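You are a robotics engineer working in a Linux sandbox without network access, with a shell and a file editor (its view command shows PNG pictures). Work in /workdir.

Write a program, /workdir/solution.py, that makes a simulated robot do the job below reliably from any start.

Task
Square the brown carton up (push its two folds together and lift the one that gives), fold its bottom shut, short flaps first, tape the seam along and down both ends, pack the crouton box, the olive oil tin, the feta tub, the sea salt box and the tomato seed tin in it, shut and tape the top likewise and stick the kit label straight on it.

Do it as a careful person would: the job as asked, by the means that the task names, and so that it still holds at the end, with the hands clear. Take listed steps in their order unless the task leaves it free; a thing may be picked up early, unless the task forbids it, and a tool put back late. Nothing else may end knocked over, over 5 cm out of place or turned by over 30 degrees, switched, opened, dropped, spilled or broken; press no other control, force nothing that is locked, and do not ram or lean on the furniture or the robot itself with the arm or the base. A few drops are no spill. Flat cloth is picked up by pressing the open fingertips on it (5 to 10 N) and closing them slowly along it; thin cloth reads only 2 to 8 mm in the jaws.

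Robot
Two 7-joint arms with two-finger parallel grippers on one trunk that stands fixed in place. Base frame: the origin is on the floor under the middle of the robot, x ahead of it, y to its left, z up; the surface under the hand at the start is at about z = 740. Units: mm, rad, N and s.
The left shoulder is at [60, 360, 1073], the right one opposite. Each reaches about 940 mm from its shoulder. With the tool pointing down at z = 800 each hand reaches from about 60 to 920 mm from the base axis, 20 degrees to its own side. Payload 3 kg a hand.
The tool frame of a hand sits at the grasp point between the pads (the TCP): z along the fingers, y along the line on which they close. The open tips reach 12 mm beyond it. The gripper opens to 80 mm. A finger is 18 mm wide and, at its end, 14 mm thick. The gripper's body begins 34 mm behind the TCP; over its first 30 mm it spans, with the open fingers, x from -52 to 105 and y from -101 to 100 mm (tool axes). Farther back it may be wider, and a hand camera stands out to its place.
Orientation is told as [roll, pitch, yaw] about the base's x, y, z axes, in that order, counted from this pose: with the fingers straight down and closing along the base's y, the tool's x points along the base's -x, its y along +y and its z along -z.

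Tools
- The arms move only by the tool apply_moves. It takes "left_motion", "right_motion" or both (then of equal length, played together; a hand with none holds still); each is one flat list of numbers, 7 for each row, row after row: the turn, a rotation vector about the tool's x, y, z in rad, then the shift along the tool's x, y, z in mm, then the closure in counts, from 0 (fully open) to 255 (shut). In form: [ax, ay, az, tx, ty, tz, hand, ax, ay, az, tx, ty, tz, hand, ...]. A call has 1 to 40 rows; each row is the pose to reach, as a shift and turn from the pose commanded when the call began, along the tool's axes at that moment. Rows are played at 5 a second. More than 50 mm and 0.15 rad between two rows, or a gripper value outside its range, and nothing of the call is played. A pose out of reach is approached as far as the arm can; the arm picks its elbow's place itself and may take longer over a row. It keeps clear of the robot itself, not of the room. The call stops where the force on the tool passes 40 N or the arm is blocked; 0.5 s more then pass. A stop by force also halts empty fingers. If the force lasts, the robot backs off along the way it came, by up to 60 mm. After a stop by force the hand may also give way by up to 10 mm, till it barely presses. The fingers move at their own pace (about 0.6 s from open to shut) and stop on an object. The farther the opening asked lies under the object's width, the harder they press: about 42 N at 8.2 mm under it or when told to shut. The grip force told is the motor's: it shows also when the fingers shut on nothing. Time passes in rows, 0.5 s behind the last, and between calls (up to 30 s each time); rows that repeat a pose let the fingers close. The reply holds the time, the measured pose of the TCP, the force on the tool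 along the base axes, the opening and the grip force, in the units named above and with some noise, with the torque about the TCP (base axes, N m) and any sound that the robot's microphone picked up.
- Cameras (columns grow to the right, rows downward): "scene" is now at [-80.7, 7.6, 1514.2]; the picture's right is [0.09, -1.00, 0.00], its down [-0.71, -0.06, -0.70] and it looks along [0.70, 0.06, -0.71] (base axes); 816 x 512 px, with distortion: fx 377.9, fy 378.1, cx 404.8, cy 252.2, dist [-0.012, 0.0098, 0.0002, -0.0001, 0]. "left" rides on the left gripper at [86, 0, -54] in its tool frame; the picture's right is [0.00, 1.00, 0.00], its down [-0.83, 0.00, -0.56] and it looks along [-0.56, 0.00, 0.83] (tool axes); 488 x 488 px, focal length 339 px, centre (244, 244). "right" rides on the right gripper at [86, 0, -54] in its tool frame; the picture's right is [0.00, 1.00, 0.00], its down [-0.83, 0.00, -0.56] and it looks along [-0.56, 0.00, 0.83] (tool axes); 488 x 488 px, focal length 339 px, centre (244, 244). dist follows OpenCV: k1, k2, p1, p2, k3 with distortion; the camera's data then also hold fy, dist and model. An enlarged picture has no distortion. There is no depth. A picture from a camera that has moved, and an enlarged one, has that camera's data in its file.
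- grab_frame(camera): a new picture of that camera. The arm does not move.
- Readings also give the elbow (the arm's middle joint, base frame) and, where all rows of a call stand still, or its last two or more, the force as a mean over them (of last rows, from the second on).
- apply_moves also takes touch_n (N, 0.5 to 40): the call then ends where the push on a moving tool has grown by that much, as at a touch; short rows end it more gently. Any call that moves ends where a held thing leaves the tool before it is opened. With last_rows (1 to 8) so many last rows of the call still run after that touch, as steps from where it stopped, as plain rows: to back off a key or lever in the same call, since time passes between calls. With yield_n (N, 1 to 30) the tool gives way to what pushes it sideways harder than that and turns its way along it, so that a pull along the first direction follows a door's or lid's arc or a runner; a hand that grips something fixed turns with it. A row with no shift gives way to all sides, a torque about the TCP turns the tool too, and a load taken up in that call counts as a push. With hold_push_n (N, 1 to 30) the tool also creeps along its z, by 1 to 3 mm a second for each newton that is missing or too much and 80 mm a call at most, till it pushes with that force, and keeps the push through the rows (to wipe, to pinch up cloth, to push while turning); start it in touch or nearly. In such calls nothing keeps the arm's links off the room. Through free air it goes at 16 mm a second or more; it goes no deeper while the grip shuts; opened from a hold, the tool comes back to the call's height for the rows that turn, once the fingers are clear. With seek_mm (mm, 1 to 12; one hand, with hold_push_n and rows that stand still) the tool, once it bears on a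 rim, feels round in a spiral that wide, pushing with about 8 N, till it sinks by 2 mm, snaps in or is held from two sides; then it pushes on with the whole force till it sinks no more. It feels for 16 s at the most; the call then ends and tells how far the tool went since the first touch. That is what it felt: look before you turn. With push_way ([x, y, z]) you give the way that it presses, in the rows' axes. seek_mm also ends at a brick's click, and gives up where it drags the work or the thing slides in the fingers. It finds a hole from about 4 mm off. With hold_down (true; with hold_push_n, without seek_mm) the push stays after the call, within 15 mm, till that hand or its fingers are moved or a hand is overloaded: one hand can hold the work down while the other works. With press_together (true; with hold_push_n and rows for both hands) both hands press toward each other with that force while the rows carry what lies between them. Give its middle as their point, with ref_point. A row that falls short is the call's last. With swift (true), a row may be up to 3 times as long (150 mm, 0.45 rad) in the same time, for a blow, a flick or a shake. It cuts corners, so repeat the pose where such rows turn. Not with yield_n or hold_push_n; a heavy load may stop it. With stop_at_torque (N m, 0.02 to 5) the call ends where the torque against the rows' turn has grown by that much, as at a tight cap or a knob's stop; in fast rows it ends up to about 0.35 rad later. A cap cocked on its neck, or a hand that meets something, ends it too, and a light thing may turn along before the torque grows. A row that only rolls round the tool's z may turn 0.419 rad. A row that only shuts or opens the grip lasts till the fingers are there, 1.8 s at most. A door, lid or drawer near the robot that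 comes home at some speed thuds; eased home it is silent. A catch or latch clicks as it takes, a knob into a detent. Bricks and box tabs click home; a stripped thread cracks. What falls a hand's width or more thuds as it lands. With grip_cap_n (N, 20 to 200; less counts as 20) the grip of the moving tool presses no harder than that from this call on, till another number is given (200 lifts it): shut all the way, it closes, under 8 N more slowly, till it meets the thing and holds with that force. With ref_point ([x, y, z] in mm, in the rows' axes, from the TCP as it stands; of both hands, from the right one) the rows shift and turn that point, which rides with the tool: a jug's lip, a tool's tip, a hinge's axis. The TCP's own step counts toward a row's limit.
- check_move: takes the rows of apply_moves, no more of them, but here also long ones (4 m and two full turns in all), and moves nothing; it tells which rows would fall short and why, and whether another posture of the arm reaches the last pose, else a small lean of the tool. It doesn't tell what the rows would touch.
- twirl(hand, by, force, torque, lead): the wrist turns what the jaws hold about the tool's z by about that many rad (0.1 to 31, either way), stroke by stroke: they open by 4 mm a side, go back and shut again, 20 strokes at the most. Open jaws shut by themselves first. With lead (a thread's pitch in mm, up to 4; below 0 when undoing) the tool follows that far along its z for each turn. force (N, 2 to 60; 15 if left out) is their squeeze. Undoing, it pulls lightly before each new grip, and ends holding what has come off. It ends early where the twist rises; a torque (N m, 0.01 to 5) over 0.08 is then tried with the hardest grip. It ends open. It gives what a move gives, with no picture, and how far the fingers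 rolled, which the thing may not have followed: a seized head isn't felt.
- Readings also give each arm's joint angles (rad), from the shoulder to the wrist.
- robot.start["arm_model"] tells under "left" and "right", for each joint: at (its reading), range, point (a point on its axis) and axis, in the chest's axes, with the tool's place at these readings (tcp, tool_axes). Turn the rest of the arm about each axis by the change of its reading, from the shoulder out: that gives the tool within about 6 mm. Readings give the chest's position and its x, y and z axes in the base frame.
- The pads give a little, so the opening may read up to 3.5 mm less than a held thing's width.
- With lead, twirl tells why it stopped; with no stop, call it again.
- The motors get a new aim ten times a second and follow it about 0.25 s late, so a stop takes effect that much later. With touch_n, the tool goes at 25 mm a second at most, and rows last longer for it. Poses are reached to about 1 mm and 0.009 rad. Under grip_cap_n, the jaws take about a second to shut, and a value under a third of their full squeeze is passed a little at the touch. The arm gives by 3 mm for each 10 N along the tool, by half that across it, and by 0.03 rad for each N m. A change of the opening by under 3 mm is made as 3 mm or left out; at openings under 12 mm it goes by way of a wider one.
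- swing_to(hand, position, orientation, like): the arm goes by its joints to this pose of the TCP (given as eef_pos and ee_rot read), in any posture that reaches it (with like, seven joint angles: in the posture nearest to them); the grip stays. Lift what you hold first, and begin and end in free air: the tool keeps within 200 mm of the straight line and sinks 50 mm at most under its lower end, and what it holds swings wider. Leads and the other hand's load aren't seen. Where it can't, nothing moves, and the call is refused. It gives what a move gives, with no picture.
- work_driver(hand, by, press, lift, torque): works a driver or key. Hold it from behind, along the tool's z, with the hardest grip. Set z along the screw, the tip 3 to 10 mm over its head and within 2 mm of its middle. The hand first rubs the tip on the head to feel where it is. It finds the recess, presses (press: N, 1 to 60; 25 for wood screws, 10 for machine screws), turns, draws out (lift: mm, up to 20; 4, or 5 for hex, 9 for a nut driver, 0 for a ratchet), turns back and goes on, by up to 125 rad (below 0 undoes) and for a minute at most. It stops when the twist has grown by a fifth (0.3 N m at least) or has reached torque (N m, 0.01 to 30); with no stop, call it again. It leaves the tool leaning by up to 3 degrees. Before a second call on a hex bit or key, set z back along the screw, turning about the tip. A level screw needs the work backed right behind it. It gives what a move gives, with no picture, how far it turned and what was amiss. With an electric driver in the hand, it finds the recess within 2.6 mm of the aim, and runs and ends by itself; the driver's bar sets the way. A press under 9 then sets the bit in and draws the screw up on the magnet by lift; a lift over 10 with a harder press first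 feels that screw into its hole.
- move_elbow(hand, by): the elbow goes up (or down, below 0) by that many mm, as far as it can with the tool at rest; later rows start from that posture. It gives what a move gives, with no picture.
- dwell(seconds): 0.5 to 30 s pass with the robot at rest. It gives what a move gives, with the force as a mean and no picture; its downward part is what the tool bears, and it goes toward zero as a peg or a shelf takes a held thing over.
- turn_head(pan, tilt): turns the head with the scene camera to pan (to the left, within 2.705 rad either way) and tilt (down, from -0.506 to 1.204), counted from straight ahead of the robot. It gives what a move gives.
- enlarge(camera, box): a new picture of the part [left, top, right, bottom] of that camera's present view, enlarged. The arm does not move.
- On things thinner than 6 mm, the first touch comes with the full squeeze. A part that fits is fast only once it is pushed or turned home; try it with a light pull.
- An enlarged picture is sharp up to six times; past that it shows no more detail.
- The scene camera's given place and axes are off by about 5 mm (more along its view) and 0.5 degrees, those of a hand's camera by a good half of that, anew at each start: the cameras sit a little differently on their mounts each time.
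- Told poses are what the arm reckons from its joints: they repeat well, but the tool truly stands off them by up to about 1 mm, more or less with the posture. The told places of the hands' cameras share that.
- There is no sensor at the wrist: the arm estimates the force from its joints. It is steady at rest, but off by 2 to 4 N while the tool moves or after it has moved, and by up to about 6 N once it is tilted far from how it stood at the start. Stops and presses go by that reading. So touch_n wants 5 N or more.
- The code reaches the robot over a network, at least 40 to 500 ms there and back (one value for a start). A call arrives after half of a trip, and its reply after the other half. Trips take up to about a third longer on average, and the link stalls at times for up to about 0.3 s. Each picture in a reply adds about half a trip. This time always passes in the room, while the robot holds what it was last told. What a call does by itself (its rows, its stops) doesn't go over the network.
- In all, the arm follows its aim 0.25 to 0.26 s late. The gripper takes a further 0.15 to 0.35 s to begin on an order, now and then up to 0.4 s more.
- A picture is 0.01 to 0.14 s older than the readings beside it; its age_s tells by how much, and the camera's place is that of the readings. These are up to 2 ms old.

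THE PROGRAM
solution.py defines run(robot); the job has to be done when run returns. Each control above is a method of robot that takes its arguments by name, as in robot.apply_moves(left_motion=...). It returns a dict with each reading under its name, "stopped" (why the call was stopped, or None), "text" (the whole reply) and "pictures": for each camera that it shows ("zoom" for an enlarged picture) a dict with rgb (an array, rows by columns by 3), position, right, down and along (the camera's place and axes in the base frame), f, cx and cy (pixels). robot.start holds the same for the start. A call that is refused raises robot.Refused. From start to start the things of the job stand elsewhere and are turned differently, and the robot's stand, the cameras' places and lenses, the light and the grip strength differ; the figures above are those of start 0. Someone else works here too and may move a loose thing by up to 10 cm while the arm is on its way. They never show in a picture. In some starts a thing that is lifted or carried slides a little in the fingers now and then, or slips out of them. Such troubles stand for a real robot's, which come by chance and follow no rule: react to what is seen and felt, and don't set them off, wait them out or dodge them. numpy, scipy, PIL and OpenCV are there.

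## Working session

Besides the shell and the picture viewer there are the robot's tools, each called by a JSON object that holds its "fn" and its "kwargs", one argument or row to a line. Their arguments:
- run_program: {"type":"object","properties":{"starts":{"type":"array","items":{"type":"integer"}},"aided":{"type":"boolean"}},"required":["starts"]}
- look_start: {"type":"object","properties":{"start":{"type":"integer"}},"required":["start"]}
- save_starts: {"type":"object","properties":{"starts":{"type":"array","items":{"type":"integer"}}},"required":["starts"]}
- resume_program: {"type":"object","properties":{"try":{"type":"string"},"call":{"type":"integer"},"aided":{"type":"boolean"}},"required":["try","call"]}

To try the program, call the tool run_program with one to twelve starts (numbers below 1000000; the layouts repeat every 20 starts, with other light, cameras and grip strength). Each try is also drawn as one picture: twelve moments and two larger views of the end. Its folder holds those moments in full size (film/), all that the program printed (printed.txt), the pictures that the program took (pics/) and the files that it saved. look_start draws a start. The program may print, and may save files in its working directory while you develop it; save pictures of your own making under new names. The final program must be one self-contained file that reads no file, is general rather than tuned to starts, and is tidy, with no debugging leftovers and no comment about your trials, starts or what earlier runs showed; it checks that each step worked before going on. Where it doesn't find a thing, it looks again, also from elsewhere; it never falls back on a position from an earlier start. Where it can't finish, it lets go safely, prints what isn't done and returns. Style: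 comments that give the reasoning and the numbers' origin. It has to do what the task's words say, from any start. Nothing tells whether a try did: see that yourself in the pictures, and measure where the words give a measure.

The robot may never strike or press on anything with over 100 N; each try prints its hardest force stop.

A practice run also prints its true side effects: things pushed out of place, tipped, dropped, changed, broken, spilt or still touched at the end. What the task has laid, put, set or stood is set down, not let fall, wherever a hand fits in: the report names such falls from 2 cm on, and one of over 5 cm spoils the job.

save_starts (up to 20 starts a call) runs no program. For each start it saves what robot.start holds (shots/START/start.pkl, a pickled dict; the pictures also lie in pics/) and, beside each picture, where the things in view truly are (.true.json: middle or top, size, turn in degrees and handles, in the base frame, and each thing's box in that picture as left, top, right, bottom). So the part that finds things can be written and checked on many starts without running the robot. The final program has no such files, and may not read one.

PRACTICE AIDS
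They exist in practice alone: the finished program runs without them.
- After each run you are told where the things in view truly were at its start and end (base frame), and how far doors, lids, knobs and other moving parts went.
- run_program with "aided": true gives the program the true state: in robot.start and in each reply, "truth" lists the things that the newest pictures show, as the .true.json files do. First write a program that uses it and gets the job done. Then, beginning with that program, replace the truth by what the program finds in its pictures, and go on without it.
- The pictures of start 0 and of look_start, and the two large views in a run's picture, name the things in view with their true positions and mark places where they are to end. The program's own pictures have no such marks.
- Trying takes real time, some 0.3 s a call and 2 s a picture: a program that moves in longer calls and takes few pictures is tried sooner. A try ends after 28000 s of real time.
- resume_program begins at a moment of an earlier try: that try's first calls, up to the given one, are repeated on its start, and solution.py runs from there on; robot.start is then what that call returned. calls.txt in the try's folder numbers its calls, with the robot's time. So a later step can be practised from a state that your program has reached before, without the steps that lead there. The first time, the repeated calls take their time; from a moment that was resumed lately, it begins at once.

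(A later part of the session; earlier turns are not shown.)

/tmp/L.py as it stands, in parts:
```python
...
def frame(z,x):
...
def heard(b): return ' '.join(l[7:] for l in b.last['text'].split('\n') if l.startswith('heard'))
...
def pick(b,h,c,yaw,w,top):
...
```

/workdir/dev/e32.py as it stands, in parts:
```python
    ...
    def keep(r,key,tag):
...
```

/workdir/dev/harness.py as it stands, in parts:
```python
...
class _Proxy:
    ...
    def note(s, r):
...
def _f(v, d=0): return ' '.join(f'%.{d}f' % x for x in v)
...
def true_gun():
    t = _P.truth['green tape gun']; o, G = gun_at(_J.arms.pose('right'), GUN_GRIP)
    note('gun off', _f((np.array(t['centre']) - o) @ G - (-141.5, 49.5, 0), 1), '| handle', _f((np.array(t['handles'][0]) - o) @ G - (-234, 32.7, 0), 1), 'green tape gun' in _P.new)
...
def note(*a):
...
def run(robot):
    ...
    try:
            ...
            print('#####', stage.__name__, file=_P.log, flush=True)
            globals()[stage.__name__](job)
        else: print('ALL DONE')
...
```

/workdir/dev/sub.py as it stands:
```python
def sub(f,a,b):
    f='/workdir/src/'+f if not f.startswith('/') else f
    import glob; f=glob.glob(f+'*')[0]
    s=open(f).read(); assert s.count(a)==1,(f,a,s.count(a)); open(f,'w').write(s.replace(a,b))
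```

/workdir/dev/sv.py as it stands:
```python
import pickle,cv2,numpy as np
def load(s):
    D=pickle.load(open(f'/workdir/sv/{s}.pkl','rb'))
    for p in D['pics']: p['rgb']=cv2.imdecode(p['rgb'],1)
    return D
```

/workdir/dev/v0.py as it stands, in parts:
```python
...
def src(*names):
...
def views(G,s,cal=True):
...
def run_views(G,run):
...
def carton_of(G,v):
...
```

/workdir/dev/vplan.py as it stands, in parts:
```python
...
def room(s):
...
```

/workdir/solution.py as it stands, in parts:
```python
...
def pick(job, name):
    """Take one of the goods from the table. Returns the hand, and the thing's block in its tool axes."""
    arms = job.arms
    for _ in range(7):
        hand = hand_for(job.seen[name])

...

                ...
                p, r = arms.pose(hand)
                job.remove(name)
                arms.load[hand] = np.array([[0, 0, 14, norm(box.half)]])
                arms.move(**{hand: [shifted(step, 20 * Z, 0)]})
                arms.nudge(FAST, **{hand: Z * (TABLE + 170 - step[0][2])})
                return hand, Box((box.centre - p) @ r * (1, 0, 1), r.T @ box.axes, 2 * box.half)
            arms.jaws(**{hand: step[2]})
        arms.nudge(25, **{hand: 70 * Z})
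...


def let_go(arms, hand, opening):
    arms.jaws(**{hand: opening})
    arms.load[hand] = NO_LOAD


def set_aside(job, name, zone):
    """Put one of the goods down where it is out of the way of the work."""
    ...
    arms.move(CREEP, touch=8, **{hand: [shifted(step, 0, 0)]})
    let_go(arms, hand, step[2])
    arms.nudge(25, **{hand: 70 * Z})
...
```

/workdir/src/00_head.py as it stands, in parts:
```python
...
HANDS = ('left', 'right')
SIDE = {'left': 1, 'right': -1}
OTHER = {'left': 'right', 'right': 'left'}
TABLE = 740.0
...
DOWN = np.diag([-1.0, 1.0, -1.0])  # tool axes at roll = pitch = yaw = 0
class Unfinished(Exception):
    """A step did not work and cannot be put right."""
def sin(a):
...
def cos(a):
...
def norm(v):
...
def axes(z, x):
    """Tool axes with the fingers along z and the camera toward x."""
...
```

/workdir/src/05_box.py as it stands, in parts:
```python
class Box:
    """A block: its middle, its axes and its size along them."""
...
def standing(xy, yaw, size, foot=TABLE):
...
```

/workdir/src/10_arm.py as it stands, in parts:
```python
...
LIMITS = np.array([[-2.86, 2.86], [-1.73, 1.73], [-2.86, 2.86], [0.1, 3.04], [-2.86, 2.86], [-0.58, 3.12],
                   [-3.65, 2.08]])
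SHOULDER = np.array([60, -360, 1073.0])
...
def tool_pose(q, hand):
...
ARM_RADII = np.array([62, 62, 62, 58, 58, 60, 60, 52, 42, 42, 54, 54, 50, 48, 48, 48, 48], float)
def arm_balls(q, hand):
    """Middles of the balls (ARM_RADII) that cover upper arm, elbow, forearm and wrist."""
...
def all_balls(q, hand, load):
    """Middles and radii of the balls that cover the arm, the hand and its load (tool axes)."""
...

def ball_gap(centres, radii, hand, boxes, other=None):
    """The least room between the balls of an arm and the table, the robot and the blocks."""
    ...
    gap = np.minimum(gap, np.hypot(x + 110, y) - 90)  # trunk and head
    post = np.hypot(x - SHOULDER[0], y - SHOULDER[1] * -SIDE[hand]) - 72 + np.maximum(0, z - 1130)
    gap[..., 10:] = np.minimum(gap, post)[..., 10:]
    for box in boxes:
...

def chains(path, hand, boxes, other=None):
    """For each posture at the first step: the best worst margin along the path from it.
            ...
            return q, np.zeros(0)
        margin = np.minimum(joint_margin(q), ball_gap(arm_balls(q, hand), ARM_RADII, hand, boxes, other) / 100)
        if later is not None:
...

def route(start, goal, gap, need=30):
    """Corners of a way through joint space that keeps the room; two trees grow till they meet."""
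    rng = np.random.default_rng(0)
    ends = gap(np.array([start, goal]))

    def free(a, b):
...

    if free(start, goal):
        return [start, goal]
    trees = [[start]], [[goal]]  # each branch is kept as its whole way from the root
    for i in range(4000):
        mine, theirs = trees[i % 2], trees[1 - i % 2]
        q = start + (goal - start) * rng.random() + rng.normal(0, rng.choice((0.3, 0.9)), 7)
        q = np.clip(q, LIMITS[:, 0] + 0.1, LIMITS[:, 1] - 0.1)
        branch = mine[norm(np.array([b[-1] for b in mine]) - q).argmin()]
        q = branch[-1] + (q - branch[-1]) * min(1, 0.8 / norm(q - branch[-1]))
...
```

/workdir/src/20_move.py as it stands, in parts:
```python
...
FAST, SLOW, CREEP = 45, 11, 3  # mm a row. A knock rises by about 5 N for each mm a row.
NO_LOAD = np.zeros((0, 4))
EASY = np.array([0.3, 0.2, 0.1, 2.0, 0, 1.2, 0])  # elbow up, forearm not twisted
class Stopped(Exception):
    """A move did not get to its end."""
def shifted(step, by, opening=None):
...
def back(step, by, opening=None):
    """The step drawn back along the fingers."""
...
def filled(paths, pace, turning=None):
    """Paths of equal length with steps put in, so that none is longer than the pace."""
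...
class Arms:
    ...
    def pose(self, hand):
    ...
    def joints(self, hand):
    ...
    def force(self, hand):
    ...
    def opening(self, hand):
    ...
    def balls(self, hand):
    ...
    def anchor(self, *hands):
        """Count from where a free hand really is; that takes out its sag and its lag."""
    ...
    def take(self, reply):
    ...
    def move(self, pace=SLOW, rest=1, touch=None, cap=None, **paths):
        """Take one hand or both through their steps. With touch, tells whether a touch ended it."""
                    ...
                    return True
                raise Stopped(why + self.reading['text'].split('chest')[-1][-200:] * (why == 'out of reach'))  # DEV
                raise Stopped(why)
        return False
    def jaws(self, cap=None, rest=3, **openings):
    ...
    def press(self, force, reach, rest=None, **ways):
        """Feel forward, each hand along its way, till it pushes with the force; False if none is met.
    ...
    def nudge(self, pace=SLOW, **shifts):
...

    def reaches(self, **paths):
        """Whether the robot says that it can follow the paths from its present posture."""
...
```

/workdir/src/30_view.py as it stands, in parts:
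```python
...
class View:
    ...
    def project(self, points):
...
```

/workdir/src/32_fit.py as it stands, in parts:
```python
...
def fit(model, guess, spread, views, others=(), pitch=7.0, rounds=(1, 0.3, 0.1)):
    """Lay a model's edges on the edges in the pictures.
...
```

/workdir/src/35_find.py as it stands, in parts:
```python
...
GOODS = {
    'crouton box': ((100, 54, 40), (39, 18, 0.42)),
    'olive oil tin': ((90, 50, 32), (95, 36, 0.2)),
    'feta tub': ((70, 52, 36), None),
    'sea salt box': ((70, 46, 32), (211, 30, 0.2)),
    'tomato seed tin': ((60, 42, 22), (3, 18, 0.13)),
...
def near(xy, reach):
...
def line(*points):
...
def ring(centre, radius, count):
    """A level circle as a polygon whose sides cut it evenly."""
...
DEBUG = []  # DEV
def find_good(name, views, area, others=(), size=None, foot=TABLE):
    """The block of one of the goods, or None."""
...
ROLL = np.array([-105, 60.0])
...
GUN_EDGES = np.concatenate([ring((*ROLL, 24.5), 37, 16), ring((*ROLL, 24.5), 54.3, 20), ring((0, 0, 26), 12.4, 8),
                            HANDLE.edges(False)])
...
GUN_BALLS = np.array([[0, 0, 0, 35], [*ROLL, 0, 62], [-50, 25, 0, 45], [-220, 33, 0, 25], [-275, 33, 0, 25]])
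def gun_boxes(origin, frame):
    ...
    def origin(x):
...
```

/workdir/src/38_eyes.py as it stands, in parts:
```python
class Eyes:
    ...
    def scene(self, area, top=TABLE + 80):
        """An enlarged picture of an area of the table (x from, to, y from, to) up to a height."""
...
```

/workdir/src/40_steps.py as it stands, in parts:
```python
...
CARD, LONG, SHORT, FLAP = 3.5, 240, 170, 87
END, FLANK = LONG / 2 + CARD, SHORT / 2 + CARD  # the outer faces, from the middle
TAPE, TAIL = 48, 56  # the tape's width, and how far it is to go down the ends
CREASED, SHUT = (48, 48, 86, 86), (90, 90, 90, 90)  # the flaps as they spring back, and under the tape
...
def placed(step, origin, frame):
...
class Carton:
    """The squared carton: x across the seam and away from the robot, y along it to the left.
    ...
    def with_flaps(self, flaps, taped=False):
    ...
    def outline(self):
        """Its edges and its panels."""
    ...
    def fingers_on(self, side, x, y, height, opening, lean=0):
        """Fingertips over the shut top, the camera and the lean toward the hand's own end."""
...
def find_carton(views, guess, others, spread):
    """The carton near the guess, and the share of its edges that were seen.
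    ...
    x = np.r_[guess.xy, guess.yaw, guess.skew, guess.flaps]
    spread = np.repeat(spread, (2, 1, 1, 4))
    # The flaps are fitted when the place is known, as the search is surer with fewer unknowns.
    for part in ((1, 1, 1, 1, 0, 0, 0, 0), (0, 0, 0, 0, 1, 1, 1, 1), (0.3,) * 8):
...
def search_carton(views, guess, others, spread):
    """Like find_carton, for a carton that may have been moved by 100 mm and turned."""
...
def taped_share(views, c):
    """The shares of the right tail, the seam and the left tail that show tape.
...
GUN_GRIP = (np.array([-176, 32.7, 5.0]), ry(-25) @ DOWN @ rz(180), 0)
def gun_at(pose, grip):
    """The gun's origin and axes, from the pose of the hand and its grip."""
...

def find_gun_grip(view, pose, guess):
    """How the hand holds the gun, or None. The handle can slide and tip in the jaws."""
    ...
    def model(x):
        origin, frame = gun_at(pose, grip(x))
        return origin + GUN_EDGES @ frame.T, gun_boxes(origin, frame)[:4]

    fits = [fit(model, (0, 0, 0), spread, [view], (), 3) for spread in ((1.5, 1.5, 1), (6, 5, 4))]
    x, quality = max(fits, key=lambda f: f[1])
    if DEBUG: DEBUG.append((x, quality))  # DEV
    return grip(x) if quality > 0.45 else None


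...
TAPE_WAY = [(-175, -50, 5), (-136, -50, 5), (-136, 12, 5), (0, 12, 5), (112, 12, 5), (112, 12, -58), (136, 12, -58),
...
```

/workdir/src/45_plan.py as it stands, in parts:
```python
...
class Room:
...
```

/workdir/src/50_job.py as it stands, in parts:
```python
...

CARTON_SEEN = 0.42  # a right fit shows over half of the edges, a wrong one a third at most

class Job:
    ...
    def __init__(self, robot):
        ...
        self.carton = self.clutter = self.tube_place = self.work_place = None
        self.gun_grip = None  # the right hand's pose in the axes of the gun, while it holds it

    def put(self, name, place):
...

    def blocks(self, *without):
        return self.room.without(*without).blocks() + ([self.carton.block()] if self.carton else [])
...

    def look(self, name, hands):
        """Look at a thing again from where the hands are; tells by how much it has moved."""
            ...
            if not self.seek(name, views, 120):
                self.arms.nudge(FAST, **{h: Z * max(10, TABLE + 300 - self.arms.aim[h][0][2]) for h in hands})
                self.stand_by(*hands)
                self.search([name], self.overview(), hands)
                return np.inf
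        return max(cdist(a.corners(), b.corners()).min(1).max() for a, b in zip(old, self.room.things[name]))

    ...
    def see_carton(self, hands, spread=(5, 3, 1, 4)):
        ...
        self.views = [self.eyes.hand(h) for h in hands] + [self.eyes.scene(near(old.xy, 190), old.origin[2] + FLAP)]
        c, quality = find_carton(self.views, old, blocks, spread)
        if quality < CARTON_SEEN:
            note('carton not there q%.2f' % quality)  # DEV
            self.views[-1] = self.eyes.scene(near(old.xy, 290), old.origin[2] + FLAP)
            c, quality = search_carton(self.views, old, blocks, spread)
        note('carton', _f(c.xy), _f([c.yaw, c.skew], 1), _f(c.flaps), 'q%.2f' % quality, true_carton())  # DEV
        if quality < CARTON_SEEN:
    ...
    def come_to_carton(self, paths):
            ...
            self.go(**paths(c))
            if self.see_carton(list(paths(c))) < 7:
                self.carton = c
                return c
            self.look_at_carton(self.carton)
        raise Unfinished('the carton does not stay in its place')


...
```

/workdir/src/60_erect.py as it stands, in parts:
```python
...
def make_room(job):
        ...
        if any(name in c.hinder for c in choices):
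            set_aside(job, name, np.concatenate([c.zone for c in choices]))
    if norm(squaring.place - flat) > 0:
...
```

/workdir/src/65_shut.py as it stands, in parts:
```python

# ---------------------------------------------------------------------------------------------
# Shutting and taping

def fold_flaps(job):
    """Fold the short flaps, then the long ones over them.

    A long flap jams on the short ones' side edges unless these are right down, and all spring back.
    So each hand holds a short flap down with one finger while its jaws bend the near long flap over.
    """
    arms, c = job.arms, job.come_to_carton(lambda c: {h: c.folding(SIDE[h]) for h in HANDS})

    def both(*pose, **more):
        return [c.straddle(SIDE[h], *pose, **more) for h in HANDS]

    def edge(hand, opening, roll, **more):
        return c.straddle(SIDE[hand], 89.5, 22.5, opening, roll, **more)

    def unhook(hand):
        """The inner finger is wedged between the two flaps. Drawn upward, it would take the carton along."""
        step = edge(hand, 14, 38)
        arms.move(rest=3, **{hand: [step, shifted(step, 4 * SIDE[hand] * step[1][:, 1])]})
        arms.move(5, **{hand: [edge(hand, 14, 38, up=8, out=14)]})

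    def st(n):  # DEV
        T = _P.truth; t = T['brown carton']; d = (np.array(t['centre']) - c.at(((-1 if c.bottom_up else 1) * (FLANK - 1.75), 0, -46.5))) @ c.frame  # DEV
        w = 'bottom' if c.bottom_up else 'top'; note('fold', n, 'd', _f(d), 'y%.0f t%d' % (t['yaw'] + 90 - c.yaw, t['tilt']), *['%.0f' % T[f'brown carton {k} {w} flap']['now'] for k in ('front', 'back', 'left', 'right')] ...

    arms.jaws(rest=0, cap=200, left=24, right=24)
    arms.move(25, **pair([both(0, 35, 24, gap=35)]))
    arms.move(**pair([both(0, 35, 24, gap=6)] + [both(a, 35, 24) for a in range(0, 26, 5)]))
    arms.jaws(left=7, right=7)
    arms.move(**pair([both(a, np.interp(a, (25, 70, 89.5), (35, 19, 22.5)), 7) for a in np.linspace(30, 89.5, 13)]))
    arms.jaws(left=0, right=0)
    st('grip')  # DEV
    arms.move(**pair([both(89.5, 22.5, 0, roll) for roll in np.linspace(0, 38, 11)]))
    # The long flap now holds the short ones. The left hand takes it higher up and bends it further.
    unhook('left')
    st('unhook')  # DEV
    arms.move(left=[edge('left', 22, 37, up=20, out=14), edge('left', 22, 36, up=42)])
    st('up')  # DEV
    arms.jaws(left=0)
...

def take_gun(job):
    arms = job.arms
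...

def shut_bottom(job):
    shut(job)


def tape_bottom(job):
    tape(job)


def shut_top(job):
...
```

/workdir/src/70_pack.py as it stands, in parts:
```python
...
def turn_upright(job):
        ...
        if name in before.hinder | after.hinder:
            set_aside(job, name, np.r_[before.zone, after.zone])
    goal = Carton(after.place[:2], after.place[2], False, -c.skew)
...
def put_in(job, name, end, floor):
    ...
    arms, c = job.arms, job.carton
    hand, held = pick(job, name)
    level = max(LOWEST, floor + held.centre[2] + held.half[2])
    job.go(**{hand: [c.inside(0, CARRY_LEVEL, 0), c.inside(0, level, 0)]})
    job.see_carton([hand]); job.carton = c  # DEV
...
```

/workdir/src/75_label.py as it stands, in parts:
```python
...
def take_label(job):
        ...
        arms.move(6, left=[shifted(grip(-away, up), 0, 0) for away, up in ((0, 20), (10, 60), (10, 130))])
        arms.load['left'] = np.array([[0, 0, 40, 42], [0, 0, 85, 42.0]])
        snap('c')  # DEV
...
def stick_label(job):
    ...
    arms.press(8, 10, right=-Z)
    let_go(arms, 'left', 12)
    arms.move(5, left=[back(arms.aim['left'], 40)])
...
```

View /tmp/a.png

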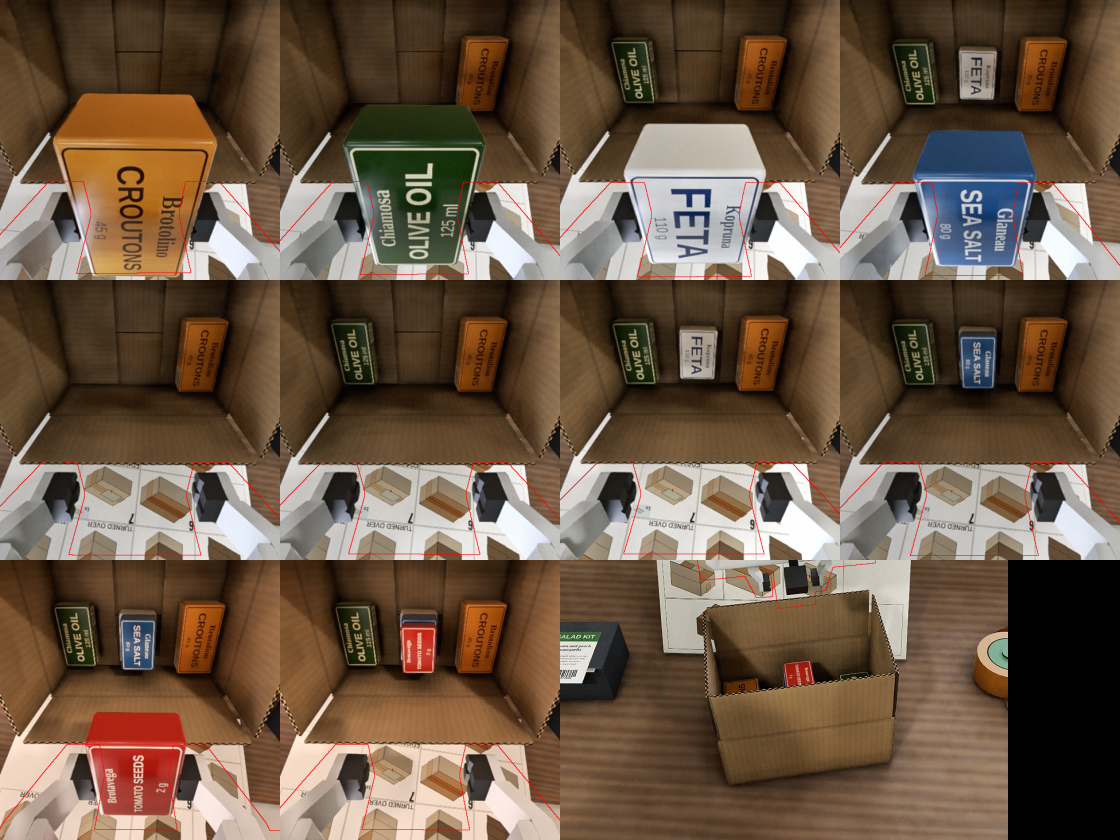

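```bash
cd /workdir && cat > /tmp/e.py <<'E'
from sub import sub
sub('10_', '''    post = np.hypot(x - SHOULDER[0], y - SHOULDER[1] * -SIDE[hand]) - 72 + np.maximum(0, z - 1130)
''', '''    post = np.hypot(x - SHOULDER[0], np.abs(y) + SHOULDER[1]) - 72 + np.maximum(0, z - 1130)  # under the shoulders
''')
sub('10_', '''def ball_gap(centres, radii, hand, boxes, other=None):''', '''def ball_gap(centres, radii, boxes, other=None):''')
sub('10_', '''def chains(path, hand, boxes, other=None):''', '''def chains(path, hand, boxes):''')
sub('10_', '''ball_gap(arm_balls(q, hand), ARM_RADII, hand, boxes, other) / 100)''', '''ball_gap(arm_balls(q, hand), ARM_RADII, boxes) / 100)''')
sub('10_', '''def route(start, goal, gap, need=30):
    """Corners of a way through joint space that keeps the room; two trees grow till they meet."""
    rng = np.random.default_rng(0)
''', '''def route(start, goal, gap, need):
    """Corners of a way through joint space that keeps this much room, or None."""
    rng = np.random.default_rng(need)
''')
sub('10_', '''    if free(start, goal):
        return [start, goal]
    trees = [[start]], [[goal]]  # each branch is kept as its whole way from the root
    for i in range(4000):
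        mine, theirs = trees[i % 2], trees[1 - i % 2]
        q = start + (goal - start) * rng.random() + rng.normal(0, rng.choice((0.3, 0.9)), 7)
        q = np.clip(q, LIMITS[:, 0] + 0.1, LIMITS[:, 1] - 0.1)
''', '''    def nearby(count, *spreads):
        q = start + (goal - start) * rng.random((count, 1)) + rng.normal(0, rng.choice(spreads, (count, 1)), (count, 7))
        return np.clip(q, LIMITS[:, 0] + 0.1, LIMITS[:, 1] - 0.1)

    if free(start, goal):
        return [start, goal]
    # One corner mostly does. The shortest ways, for the tool and for the joints, are tried first.
    corners = nearby(2000, 0.1, 0.2, 0.4)
    corners = corners[gap(corners) > need]
    length = sum(norm(tool_pose(corners, 'right')[0] - tool_pose(q, 'right')[0]) + 100 * norm(corners - q)
                 for q in (start, goal))
    for q in corners[length.argsort()[:400:2]]:
        if free(start, q) and free(q, goal):
            return [start, q, goal]
    trees = [[start]], [[goal]]  # else two trees grow till they meet; a branch is its whole way from the root
    for i, q in enumerate(nearby(4000, 0.3, 0.9)):
        mine, theirs = trees[i % 2], trees[1 - i % 2]
''')
s=open('/workdir/src/20_move.py').read()
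i=s.index('    def reaches(self'); 
s=s[:i]+'''    def ease(self, pace=SLOW, **paths):
        """Move in free air as far as it goes: the steps need not be reached."""
        for hand, path in paths.items():
            try:
                self.move(pace, **{hand: path})
            except Stopped as why:
                if 'left the tool' in str(why):
                    raise

    def lift(self, level, *hands):
        self.ease(FAST, **{h: [shifted(self.aim[h], Z * (level - self.aim[h][0][2]))] for h in hands
                           if self.aim[h][0][2] < level})

    def swing(self, hand, goal):
        """Go to a posture. swing_to takes only ways on which the tool goes nearly straight, so go in legs."""
        at = self.joints(hand)
        todo = list(np.linspace(at, goal, int(np.abs(goal - at).max() / 0.9) + 2)[1:])
        while todo:
            p, r = tool_pose(todo[0], hand)
            try:
                self.take(self.robot.swing_to(hand=hand, position=p.tolist(), like=todo[0].tolist(),
                                              orientation=Rotation.from_matrix(r @ DOWN).as_euler('xyz').tolist()))
            except self.robot.Refused:
                if np.abs(todo[0] - at).max() < 0.2:
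                    return False
                todo.insert(0, (at + todo[0]) / 2)
                continue
            self.anchor(hand)
            if self.reading['stopped']:
                raise Stopped(self.reading['stopped'])
            at = todo.pop(0)
        return True

    def travel(self, hand, path, boxes):
        """Go to the path's first step, round the blocks, in a posture that suits the whole path."""
        other = self.balls(OTHER[hand])
        q, margin = chains(filled([path], 60, 0.25)[0], hand, boxes)
        if not len(q) or margin.max() <= 0:
            raise Stopped(f'no posture of the {hand} arm fits')

        def gap(q):
            return ball_gap(*all_balls(q, hand, self.load[hand]), boxes, other)

        worth = np.minimum(np.minimum(margin, 0.3), gap(q) / 50 + 0.1) - 0.04 * norm(q - EASY)
        goal = q[(worth - 0.04 * norm(q - self.joints(hand))).argmax()]
        for need in (30, 55, 80, 15):  # where the robot refuses a way, it wants more room from itself
            way = route(self.joints(hand), goal, gap, need)
            if way and all(self.swing(hand, corner) for corner in way[1:]):
                break
        else:
            if norm(self.joints(hand) - goal) > 0.5:
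                raise Stopped(f'no free way for the {hand} arm')
        self.move(**{hand: [path[0]]})
        self.anchor(hand)
'''
open('/workdir/src/20_move.py','w').write(s)
sub('20_', '''                raise Stopped(why + self.reading['text'].split('chest')[-1][-200:] * (why == 'out of reach'))  # DEV
''', '')
E
./py /tmp/e.py; grep -n "ball_gap\|chains(" src/*.py; cat > /tmp/t.py <<'E'
from v0 import *
G=src(); globals().update({k:v for k,v in G.items() if k not in ('sample',)})
# exit paths for the gun: chain margins
W=TAPE_WAY[:-1]
for name,ex in (('old',[(175,-30,-35)]),('A',[(152,-56,-40),(152,20,-52),(100,45,-45),(20,45,5),(-175,80,5)]),('B',[(150,-56,-40),(150,-50,-55),(148,25,-55),(100,35,-50),(60,35,5),(-175,70,5)]),('C',[(150,-56,-40),(150,-50,-55),(148,25,-55),(100,35,-50),(60,35,5),(-150,60,5)])):
    out=name
    for (x,y,yaw) in ((570,-60,20),(570,0,20),(550,-60,15),(550,40,10),(610,-60,20),(610,20,20),(550,80,10),(530,-120,20),(570,60,25),(490,0,10),(650,-100,25)):
        for up in (True,False):
            c=Carton((x,y),yaw,up); out+=' %.2f'%margin([('right',[placed(GUN_GRIP,*c.gun(*w)) for w in W+ex])])
        out+=' |'
    print(out)
E
./py /tmp/t.py
```

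```text
src/10_arm.py:111:def ball_gap(centres, radii, boxes, other=None):
src/10_arm.py:131:def chains(path, hand, boxes):
src/10_arm.py:142:        margin = np.minimum(joint_margin(q), ball_gap(arm_balls(q, hand), ARM_RADII, boxes) / 100)
src/20_move.py:173:        q, margin = chains(filled([path], 60, 0.25)[0], hand, boxes)
src/20_move.py:178:            return ball_gap(*all_balls(q, hand, self.load[hand]), boxes, other)
src/45_plan.py:30:        found = chains(filled([path], 80, 0.3)[0], hand, ())[1]
old 0.46 0.22 | 0.43 0.18 | 0.42 0.16 | 0.42 0.18 | 0.48 0.25 | 0.44 0.21 | 0.42 0.21 | 0.45 0.25 | 0.44 0.20 | 0.30 0.14 | 0.60 0.37 |
A 0.46 0.22 | 0.43 0.18 | 0.42 0.16 | 0.42 0.18 | 0.48 0.25 | 0.44 0.21 | 0.42 0.21 | 0.45 0.25 | 0.44 0.20 | 0.30 0.14 | 0.60 0.37 |
B 0.46 0.22 | 0.43 0.18 | 0.42 0.16 | 0.42 0.18 | 0.48 0.25 | 0.44 0.21 | 0.42 0.21 | 0.45 0.25 | 0.44 0.20 | 0.30 0.14 | 0.60 0.37 |
C 0.46 0.22 | 0.43 0.18 | 0.42 0.16 | 0.42 0.18 | 0.48 0.25 | 0.44 0.21 | 0.42 0.21 | 0.45 0.25 | 0.44 0.20 | 0.30 0.14 | 0.60 0.37 |
```

```bash
cd /workdir && cat > /tmp/e.py <<'E'
from sub import sub
# ---- job
sub('50_', '''        self.gun_grip = None  # the right hand's pose in the axes of the gun, while it holds it
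''', '''        self.gun_home = None
        self.held, self.grip = {}, {}  # for each hand: the name of what it holds, and how it holds it
        self.packed = {}  # the goods in the carton, as blocks in its axes
''')
sub('50_', '''    def blocks(self, *without):''', '''    def hold(self, hand, name, grip, balls):
        self.remove(name)
        self.held[hand], self.grip[hand], self.arms.load[hand] = name, grip, np.array(balls, float)

    def let_go(self, hand, opening):
        self.held.pop(hand, None)
        self.arms.load[hand] = NO_LOAD
        self.arms.jaws(**{hand: opening})

    def withdraw(self):
        """After a stop, take the hands out of the work. What they still hold, they keep."""
        arms = self.arms
        for hand in HANDS[::-1]:  # the left hand may be holding the carton against the right one
            if arms.opening(hand) < 10 and self.held.get(hand) != 'kit label':
                self.let_go(hand, 14)
            centres, radii = arms.balls(hand)
            low = CLEAR_LEVEL - (centres[:, 2] - radii)[len(ARM_RADII):].min()
            if low > 0:
                arms.ease(6, **{hand: [shifted(back(arms.aim[hand], 30), 20 * Z)]})
                arms.ease(25, **{hand: [shifted(arms.aim[hand], max(0, low - 20) * Z)]})

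    def attempt(self, step, *more):
        """Do a step; where a move of it is stopped, withdraw and do it again."""
        for _ in range(4):
            try:
                return step(self, *more)
            except (Stopped, self.arms.robot.Refused) as stop:
                why = str(stop)
                note('AGAIN', step.__name__, why[:90], [f'{f.name}:{f.lineno}' for f in _tb.extract_tb(stop.__traceback__)[1:]])  # DEV
            self.withdraw()
        raise Unfinished(why)

    def blocks(self, *without):''')
sub('50_', '''CARTON_SEEN = 0.42''', '''CLEAR_LEVEL = TABLE + 290  # over the flaps of the carton, whichever way up it stands
CARTON_SEEN = 0.42''')
sub('50_', '''                self.arms.nudge(FAST, **{h: Z * max(10, TABLE + 300 - self.arms.aim[h][0][2]) for h in hands})
                self.stand_by(*hands)
                self.search([name], self.overview(), hands)
                return np.inf
''', '''                self.find_again(name)
                return np.inf
''')
sub('50_', '''    def look(self, name, hands):''', '''    def find_again(self, name):
        hands = [h for h in HANDS if h not in self.held]
        self.remove(name)
        self.arms.lift(CLEAR_LEVEL, *hands)
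        self.stand_by(*hands)
        self.search([name], self.overview() + [self.eyes.hand(h) for h in hands], hands)

    def look(self, name, hands):''')
sub('50_', '''        c, quality = find_carton(self.views, old, blocks, spread)
        if quality < CARTON_SEEN:
            note('carton not there q%.2f' % quality)  # DEV
            self.views[-1] = self.eyes.scene(near(old.xy, 290), old.origin[2] + FLAP)
            c, quality = search_carton(self.views, old, blocks, spread)
''', '''        # Once the flaps are creased, tape may hold them down or not.
        guesses = [old] + [old.with_flaps(CREASED if old.taped else SHUT, not old.taped)] * int(old.flaps.min() > 30)
        c, quality = max((find_carton(self.views, g, blocks, spread) for g in guesses), key=lambda f: f[1])
        if quality < CARTON_SEEN:
            note('carton not there q%.2f' % quality)  # DEV
            self.views[-1] = self.eyes.scene(near(old.xy, 290), old.origin[2] + FLAP)
            c, quality = max((search_carton(self.views, g, blocks, spread) for g in guesses), key=lambda f: f[1])
''')
sub('50_', '''_f(c.flaps), 'q%.2f' % quality''', '''_f(c.flaps), c.taped, 'q%.2f' % quality''')
sub('50_', '''            if self.see_carton(list(paths(c))) < 7:
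                self.carton = c
                return c
            self.look_at_carton(self.carton)
''', '''            if self.see_carton(list(paths(c))) < 7:
                self.carton = c
                return c
            if not self.held:
                self.look_at_carton(self.carton)
''')
sub('40_', '''    spread = np.repeat(spread, (2, 1, 1, 4))
''', '''    spread = np.repeat(spread, (2, 1, 1, 4)) * np.repeat((1, not guess.taped), 4)
''')
sub('40_', '''def find_gun_grip(view, pose, guess):''', '''def find_gun_grip(views, pose, guess):''')
sub('40_', '''        return origin + GUN_EDGES @ frame.T, gun_boxes(origin, frame)[:4]

    fits = [fit(model, (0, 0, 0), spread, [view], (), 3) for spread in ((1.5, 1.5, 1), (6, 5, 4))]
    x, quality = max(fits, key=lambda f: f[1])
    if DEBUG: DEBUG.append((x, quality))  # DEV
    return grip(x) if quality > 0.45 else None
''', '''        return origin + edges @ frame.T, gun_boxes(origin, frame)[:4]

    edges = np.concatenate([GUN_EDGES, ring((*ROLL, -24.5), 54.3, 20), ring((0, 0, -24.5), 12.4, 8)])
    fits = [fit(model, (0, 0, 0), spread, views, (), 3) for spread in ((1.5, 1.5, 1), (5, 4, 4), (9, 6, 7))]
    x, quality = max(fits, key=lambda f: f[1])
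    note('gun grip', _f(x, 1), 'q%.2f' % quality)  # DEV
    return grip(x) if quality > 0.42 else None
''')
s=open('/workdir/src/65_shut.py').read()
i=s.index('def take_gun(job)')
s=s[:i]+'''def shut_bottom(job):
    shut(job)


def shut_top(job):
    job.look_at_carton(job.carton)
    shut(job)
'''
import re
s=re.sub(r"    def st\(n\):  # DEV\n(.*# DEV\n)+\n", "", s)
s=re.sub(r"    st\('\w+'\)  # DEV\n", "", s).replace('# Shutting and taping','# Folding the flaps')
open('/workdir/src/65_shut.py','w').write(s)
open('/workdir/src/67_tape.py','w').write('''

# ---------------------------------------------------------------------------------------------
# Taping

def take_gun(job):
    arms = job.arms

    def grip():
        return shifted(placed(GUN_GRIP, *job.seen['tape gun']), 0, 42)

    if 'tape gun' not in job.room.things:
        job.find_again('tape gun')
    for _ in range(5):
        job.go(right=[shifted(back(grip(), 70), 60 * Z), grip()])
        if job.look('tape gun', ['right']) > 25:
            continue
        arms.move(25, right=[back(grip(), 70), back(grip(), 30)])
        if not arms.move(touch=10, right=[grip()]):
            arms.jaws(cap=200, right=0)
            if abs(arms.opening('right') - 22) < 4:
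                job.gun_home = job.gun_home or job.seen['tape gun']
                job.hold('right', 'tape gun', GUN_GRIP, np.c_[(GUN_BALLS[:, :3] - GUN_GRIP[0]) @ GUN_GRIP[1], GUN_BALLS[:, 3]])
                arms.nudge(right=30 * Z)
                arms.nudge(25, right=80 * Z)
                return
            arms.jaws(right=42)
        arms.move(25, right=[back(grip(), 70)])
    raise Unfinished('cannot pick up the tape gun')


def put_gun_back(job):
    arms = job.arms
    if 'right' not in job.held:
        take_gun(job)
    step = placed(job.grip['right'], *job.gun_home)
    job.go(right=[shifted(step, 110 * Z), step])
    arms.move(25, right=[shifted(step, 40 * Z)])
    arms.move(6, right=[shifted(step, 8 * Z)])  # a gun that has tipped in the jaws lands 20 mm early
    arms.move(CREEP, right=[shifted(step, Z)])
    job.let_go('right', 42)
    job.put('tape gun', job.gun_home)
    arms.ease(25, right=[back(arms.aim['right'], 60), shifted(back(arms.aim['right'], 60), 60 * Z)])


def lay_tape(job):
    """Run the gun up the right end, along the seam and down the left end, and cut the tape."""
    def hold(c):
        """The left hand shuts both flaps with its open jaws, which leave the tape's lane free."""
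        return [c.fingers_on(1, 0, 62, height, 64, 50) for height in (120, 60, 0)]

    def gun(y, height, angle):
        return placed(job.grip['right'], *c.gun(y, height, angle))

    def roller():
        """Where the roller is aimed: along the seam, and above the top."""
        return ((gun_at(arms.aim['right'], job.grip['right'])[0] - c.origin) @ c.frame - 7.5 * Z)[1:]

    def tell(tag):  # DEV
        note(tag, _f(roller(), 1), 'F', _f(arms.force('right') @ c.frame), 'T', _f(arms.reading['right_torque'] @ c.frame, 1), '|', _f(arms.force('left') @ c.frame), arms.heard.count('rip'), 'snap' in arms.heard)  # DEV

    arms = job.arms
    if 'right' not in job.held:
        take_gun(job)
    c = job.come_to_carton(lambda c: {'right': [placed(job.grip['right'], *c.gun(*way)) for way in [(-175, 80, 5)] + TAPE_WAY],
                                      'left': hold(c)})
    grip = find_gun_grip(job.views, arms.pose('right'), job.grip['right'])
    if grip is None:
        put_gun_back(job)
        raise Stopped('the gun does not sit right in the jaws')
    job.grip['right'], along = grip, c.frame @ Y
    true_gun()  # DEV
    arms.move(20, left=hold(c)[1:2])
    free = {'left': arms.force('left')}
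    arms.move(7, left=hold(c)[2:])
    arms.press(20, 14, free, left=-Z)
    tell('held')  # DEV
    arms.move(25, right=[gun(-175, 80, 5), gun(-170, -45, 5)])
    arms.move(right=[gun(-150, -45, 5), gun(-144, -45, 5)])
    # The roller, 12 mm in radius, presses with about 6 N when aimed 7 mm too deep. The arm's reading of
    # the force is too rough to go by alone; but the tape rips when it sticks, which it does from 4 N on.
    free, arms.heard = {'right': arms.force('right')}, ''
    for wall in (-131, -129, -127, -125):
        stuck = 'rip' in arms.heard
        arms.move(CREEP, right=[gun(wall, -45, 5)])
        if stuck:
            break
    tell('wall')  # DEV
    if 'rip' not in arms.heard:
        raise Stopped('the tape does not stick')
    arms.move(6, right=[gun(wall, -3, 5)] + [gun(-END - (-END - wall) * cos(a), -3 + 12.5 * sin(a), 5) for a in (20, 45, 70, 90)]
              + [gun(-105, 9.5, 5)])
    tell('corner')  # DEV
    arms.press(7, 6, free, right=-Z)
    top = roller()[1]
    tell('top')  # DEV
    arms.move(right=[gun(-20, top, 5)])
    # 100 mm of tape hold the flaps down.
    arms.nudge(6, left=12 * Z)
    arms.ease(FAST, left=[shifted(arms.aim['left'], c.frame @ (0, 110, 110))])
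    job.stand_by('left')
    arms.move(right=[gun(112, top, 5)])
    tell('end')  # DEV
    # To roll down the end the gun must trail far over, and the left hand must hold the carton again.
    arms.move(right=[gun(112, 24, 5)] + [gun(112, 24, angle) for angle in np.linspace(5, -58, 9)])
    holds = [c.fingers_on(1, 45, -50, height, 17) for height in (70, 0)]
    job.go(left=holds)
    arms.move(20, left=[shifted(holds[1], 10 * Z)])
    free = {'left': arms.force('left')}
    arms.move(CREEP, left=[holds[1]])
    arms.press(18, 11, free, left=-Z)
    tell('held')  # DEV
    # Pressed on while it rounds this corner, the roller would hook behind it.
    arms.move(5, right=[gun(118, 14, -58)] + [gun(END + 16 * sin(a), 16 * cos(a), -58) for a in (0, 30, 60, 90)]
              + [gun(END + 16, -12, -58)])
    free = {'right': arms.force('right')}
    arms.move(CREEP, right=[gun(132, -12, -58)])
    arms.press(7, 3.5, free, right=-along)
    wall, arms.heard = roller()[0], ''
    tell('wall')  # DEV
    arms.move(6, right=[gun(wall, -TAIL, -58)])
    tell('down')  # DEV
    for angle in range(-48, -27, 4):  # tipped up, the gun sets its blade on the tape
        arms.move(right=[gun(wall, -TAIL, angle)])
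        if 'snap' in arms.heard:
            break
    tell(angle)  # DEV
    job.carton = c.with_flaps(SHUT, True)
    arms.move(right=[gun(150, -TAIL, angle)])
    arms.ease(25, right=[gun(150, -50, -55), gun(148, 35, -55)], left=[shifted(holds[0], 30 * Z)])
    job.stand_by('left')
    arms.ease(30, right=[gun(100, 45, -50), gun(60, 45, 5), gun(-175, 70, 5)])


def tape(job):
    for _ in range(3):
        job.attempt(lay_tape)
        job.attempt(put_gun_back)
        c = job.look_at_carton(job.carton)
        DEBUG[:] = [0]; note('taped', _f(taped_share(job.views, c), 2), _f([d.min() for d in DEBUG[1:]], 2)); DEBUG.clear()  # DEV
        if c.taped and taped_share(job.views, c).min() > 0.7:
            return
    raise Unfinished('the tape does not hold all along')


def tape_bottom(job):
    tape(job)


def tape_top(job):
    tape(job)
''')
sub('55_', '''                job.remove(name)
                arms.load[hand] = np.array([[0, 0, 14, norm(box.half)]])
                arms.move(**{hand: [shifted(step, 20 * Z, 0)]})
                arms.nudge(FAST, **{hand: Z * (TABLE + 170 - step[0][2])})
                return hand, Box((box.centre - p) @ r * (1, 0, 1), r.T @ box.axes, 2 * box.half)
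''', '''                job.hold(hand, name, Box((box.centre - p) @ r * (1, 0, 1), r.T @ box.axes, 2 * box.half),
                         [(0, 0, 14, norm(box.half))])
                arms.move(**{hand: [shifted(step, 20 * Z, 0)]})
                arms.lift(TABLE + 170, hand)
                return hand
''')
sub('55_', '''    """Take one of the goods from the table. Returns the hand, and the thing's block in its tool axes."""
    arms = job.arms
''', '''    """Take one of the goods from the table; tells with which hand. The grip is its block in the tool's axes."""
    arms = job.arms
    for hand, held in job.held.items():
        if held == name:
            return hand
    if name not in job.room.things:
        job.find_again(name)
''')
sub('55_', '''def let_go(arms, hand, opening):
    arms.jaws(**{hand: opening})
    arms.load[hand] = NO_LOAD


''', '')
sub('55_', '''    hand, held = pick(job, name)
    size = 2 * held.half
''', '''    hand = pick(job, name)
    size = 2 * job.grip[hand].half
''')
sub('55_', "let_go(arms, hand, step[2])", "job.let_go(hand, step[2])")
sub('60_', "set_aside(job, name, np.concatenate", "job.attempt(set_aside, name, np.concatenate")
sub('70_', "set_aside(job, name, np.r_", "job.attempt(set_aside, name, np.r_")
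sub('75_', "let_go(arms, 'left', 12)", "job.let_go('left', 12)")
sub('75_', "arms.load['left'] = np.array([[0, 0, 40, 42], [0, 0, 85, 42.0]])", "job.hold('left', 'kit label', None, [(0, 0, 40, 42), (0, 0, 85, 42)])")
E
./py /tmp/e.py; sed -i "s/gun_at(_J.arms.pose('right'), GUN_GRIP)/gun_at(_J.arms.pose('right'), _J.grip['right'])/; s/globals()\[stage.__name__\](job)/job.attempt(globals()[stage.__name__])/" dev/harness.py
cat > /tmp/t.py <<'E'
from v0 import *
G=src(); globals().update({k:v for k,v in G.items() if k not in ('sample',)})
for run in ('075_start5','068_start0'):
  V=[v for v in run_views(G,run) if v.info['stage']=='pack']
  W=[v for v in V if v.camera!='scene' and abs(v.info['poses'][v.camera][0][2]-1010)<5][1::2]
  packed=[]
  for name,v in zip(GOODS,W):
    c=carton_of(G,v); t=v.info['truth'][name]; size=GOODS[name][0]; foot=t['centre'][2]-size[2]/2
    out=name[:7]
    for n2 in (name,)+tuple(GOODS)[list(GOODS).index(name)+1:][:1]:
      for s in set([GOODS[n2][0],tuple(np.array(GOODS[n2][0])[[0,2,1]]),tuple(np.array(GOODS[n2][0])[[1,2,0]])]):
        G['DEBUG'][:]=[(0,0)]; t0=time.time()
        b=find_good(n2,[v],near(c.xy,150),c.outline()[1]+packed,s,foot)
        out+=f" | {n2[:3]} {s[2]} {'-' if b is None else (b.centre-t['centre']).round()[:2]} q{max(q for q,f in G['DEBUG']):.2f} f{max(f for q,f in G['DEBUG']):.2f}"
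    packed.append(standing(t['centre'],t['yaw'],size,foot))
    print(out,'%.1f'%(time.time()-t0))
E
./py /tmp/t.py
```

```text
crouton | cro 40 - q0.34 f0.48 | cro 54 - q0.34 f0.51 | cro 100 - q0.29 f0.57 | oli 50 - q0.00 f0.00 | oli 90 - q0.00 f0.00 | oli 32 - q0.00 f0.00 0.0
olive o | oli 50 [ 0. -3.] q0.55 f0.52 | oli 90 - q0.45 f0.48 | oli 32 [-0.  1.] q0.77 f0.48 | fet 70 - q0.00 f0.00 | fet 52 - q0.00 f0.00 | fet 36 - q0.00 f0.00 0.0
feta tu | fet 70 [-12. -13.] q0.51 f0.69 | fet 52 [ -1. -11.] q0.54 f0.62 | fet 36 [ 0. -1.] q0.67 f0.66 | sea 46 - q0.00 f0.00 | sea 70 - q0.00 f0.00 | sea 32 - q0.00 f0.00 0.0
sea sal | sea 46 [-5. -6.] q0.51 f0.73 | sea 70 [-18.  -6.] q0.64 f0.68 | sea 32 [1. 1.] q0.77 f0.74 | tom 60 [-49.  76.] q0.51 f0.16 | tom 22 [ 8. 91.] q0.53 f0.09 | tom 42 - q0.40 f0.19 0.1
tomato  | tom 60 [-27.   4.] q0.60 f0.70 | tom 22 [-0. -1.] q0.78 f0.84 | tom 42 [-6.  8.] q0.56 f0.68 0.0
```

```bash
cd /workdir && cat > /tmp/t.py <<'E'
from v0 import *
G=src(); globals().update({k:v for k,v in G.items() if k not in ('sample',)})
V=[v for v in run_views(G,'075_start5') if v.info['stage']=='pack']
W=[v for v in V if v.camera!='scene' and abs(v.info['poses'][v.camera][0][2]-1010)<5][1::2]
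for v in (W[0],W[4]):
    c=carton_of(G,v); t=v.info['truth']['crouton box']
    for nm,p in (('cr',np.array(t['centre'])+(0,0,20)),('floor',c.at((0,-40,-92))),('wall',c.at((85,0,-40))),('wall2',c.at((20,120,-40)))):
        P=p+np.random.default_rng(0).uniform(-14,14,(200,3))*(1,1,0)
        print(nm,np.percentile(G['sample'](v.hsv,v.project(P)),(25,50,75),axis=0).T.round(2).tolist())
    size=GOODS['crouton box'][0]
    def model(x):
        box = standing(x, x[2], np.subtract(size, (1.6, 1.6, 0.4)), 747)
        frame = np.array([(1, 1), (1, -1), (-1, -1), (-1, 1), (1, 1)]) * (np.array(size[:2]) / 2 - 2.5)
        return np.concatenate([box.edges(), line(*box.at(np.c_[frame, [size[2] / 2] * 5]))]), [box]
    print(fit(model,(*t['centre'][:2],t['yaw']),(5,5,7),[v],c.outline()[1]),t['centre'],t['yaw'])
print(G['WOOD'])
E
./py /tmp/t.py
```

```text
cr [[23.3, 25.75, 26.29], [0.89, 0.92, 0.94], [0.31, 0.39, 0.42]]
floor [[30.11, 30.59, 31.14], [0.53, 0.55, 0.57], [0.24, 0.26, 0.27]]
wall [[28.42, 29.02, 29.55], [0.74, 0.76, 0.79], [0.17, 0.17, 0.18]]
wall2 [[20.36, 24.58, 27.26], [0.72, 0.75, 0.8], [0.07, 0.17, 0.21]]
(array([564.64951703, 171.84496179,  10.64577185]), np.float64(0.6912087601004867)) [563.0, 172.0, 767.0] 11.0
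cr [[25.65, 27.38, 27.69], [0.89, 0.92, 0.94], [0.46, 0.58, 0.62]]
floor [[30.1, 30.48, 30.82], [0.56, 0.6, 0.61], [0.25, 0.27, 0.31]]
wall [[30.46, 30.97, 31.37], [0.63, 0.65, 0.69], [0.21, 0.26, 0.31]]
wall2 [[25.05, 27.0, 27.38], [0.69, 0.74, 0.83], [0.19, 0.28, 0.33]]
(array([561.81242569, 171.36799828,  10.46455073]), np.float64(0.8271603408904202)) [563.0, 172.0, 767.0] 11.0
25
```

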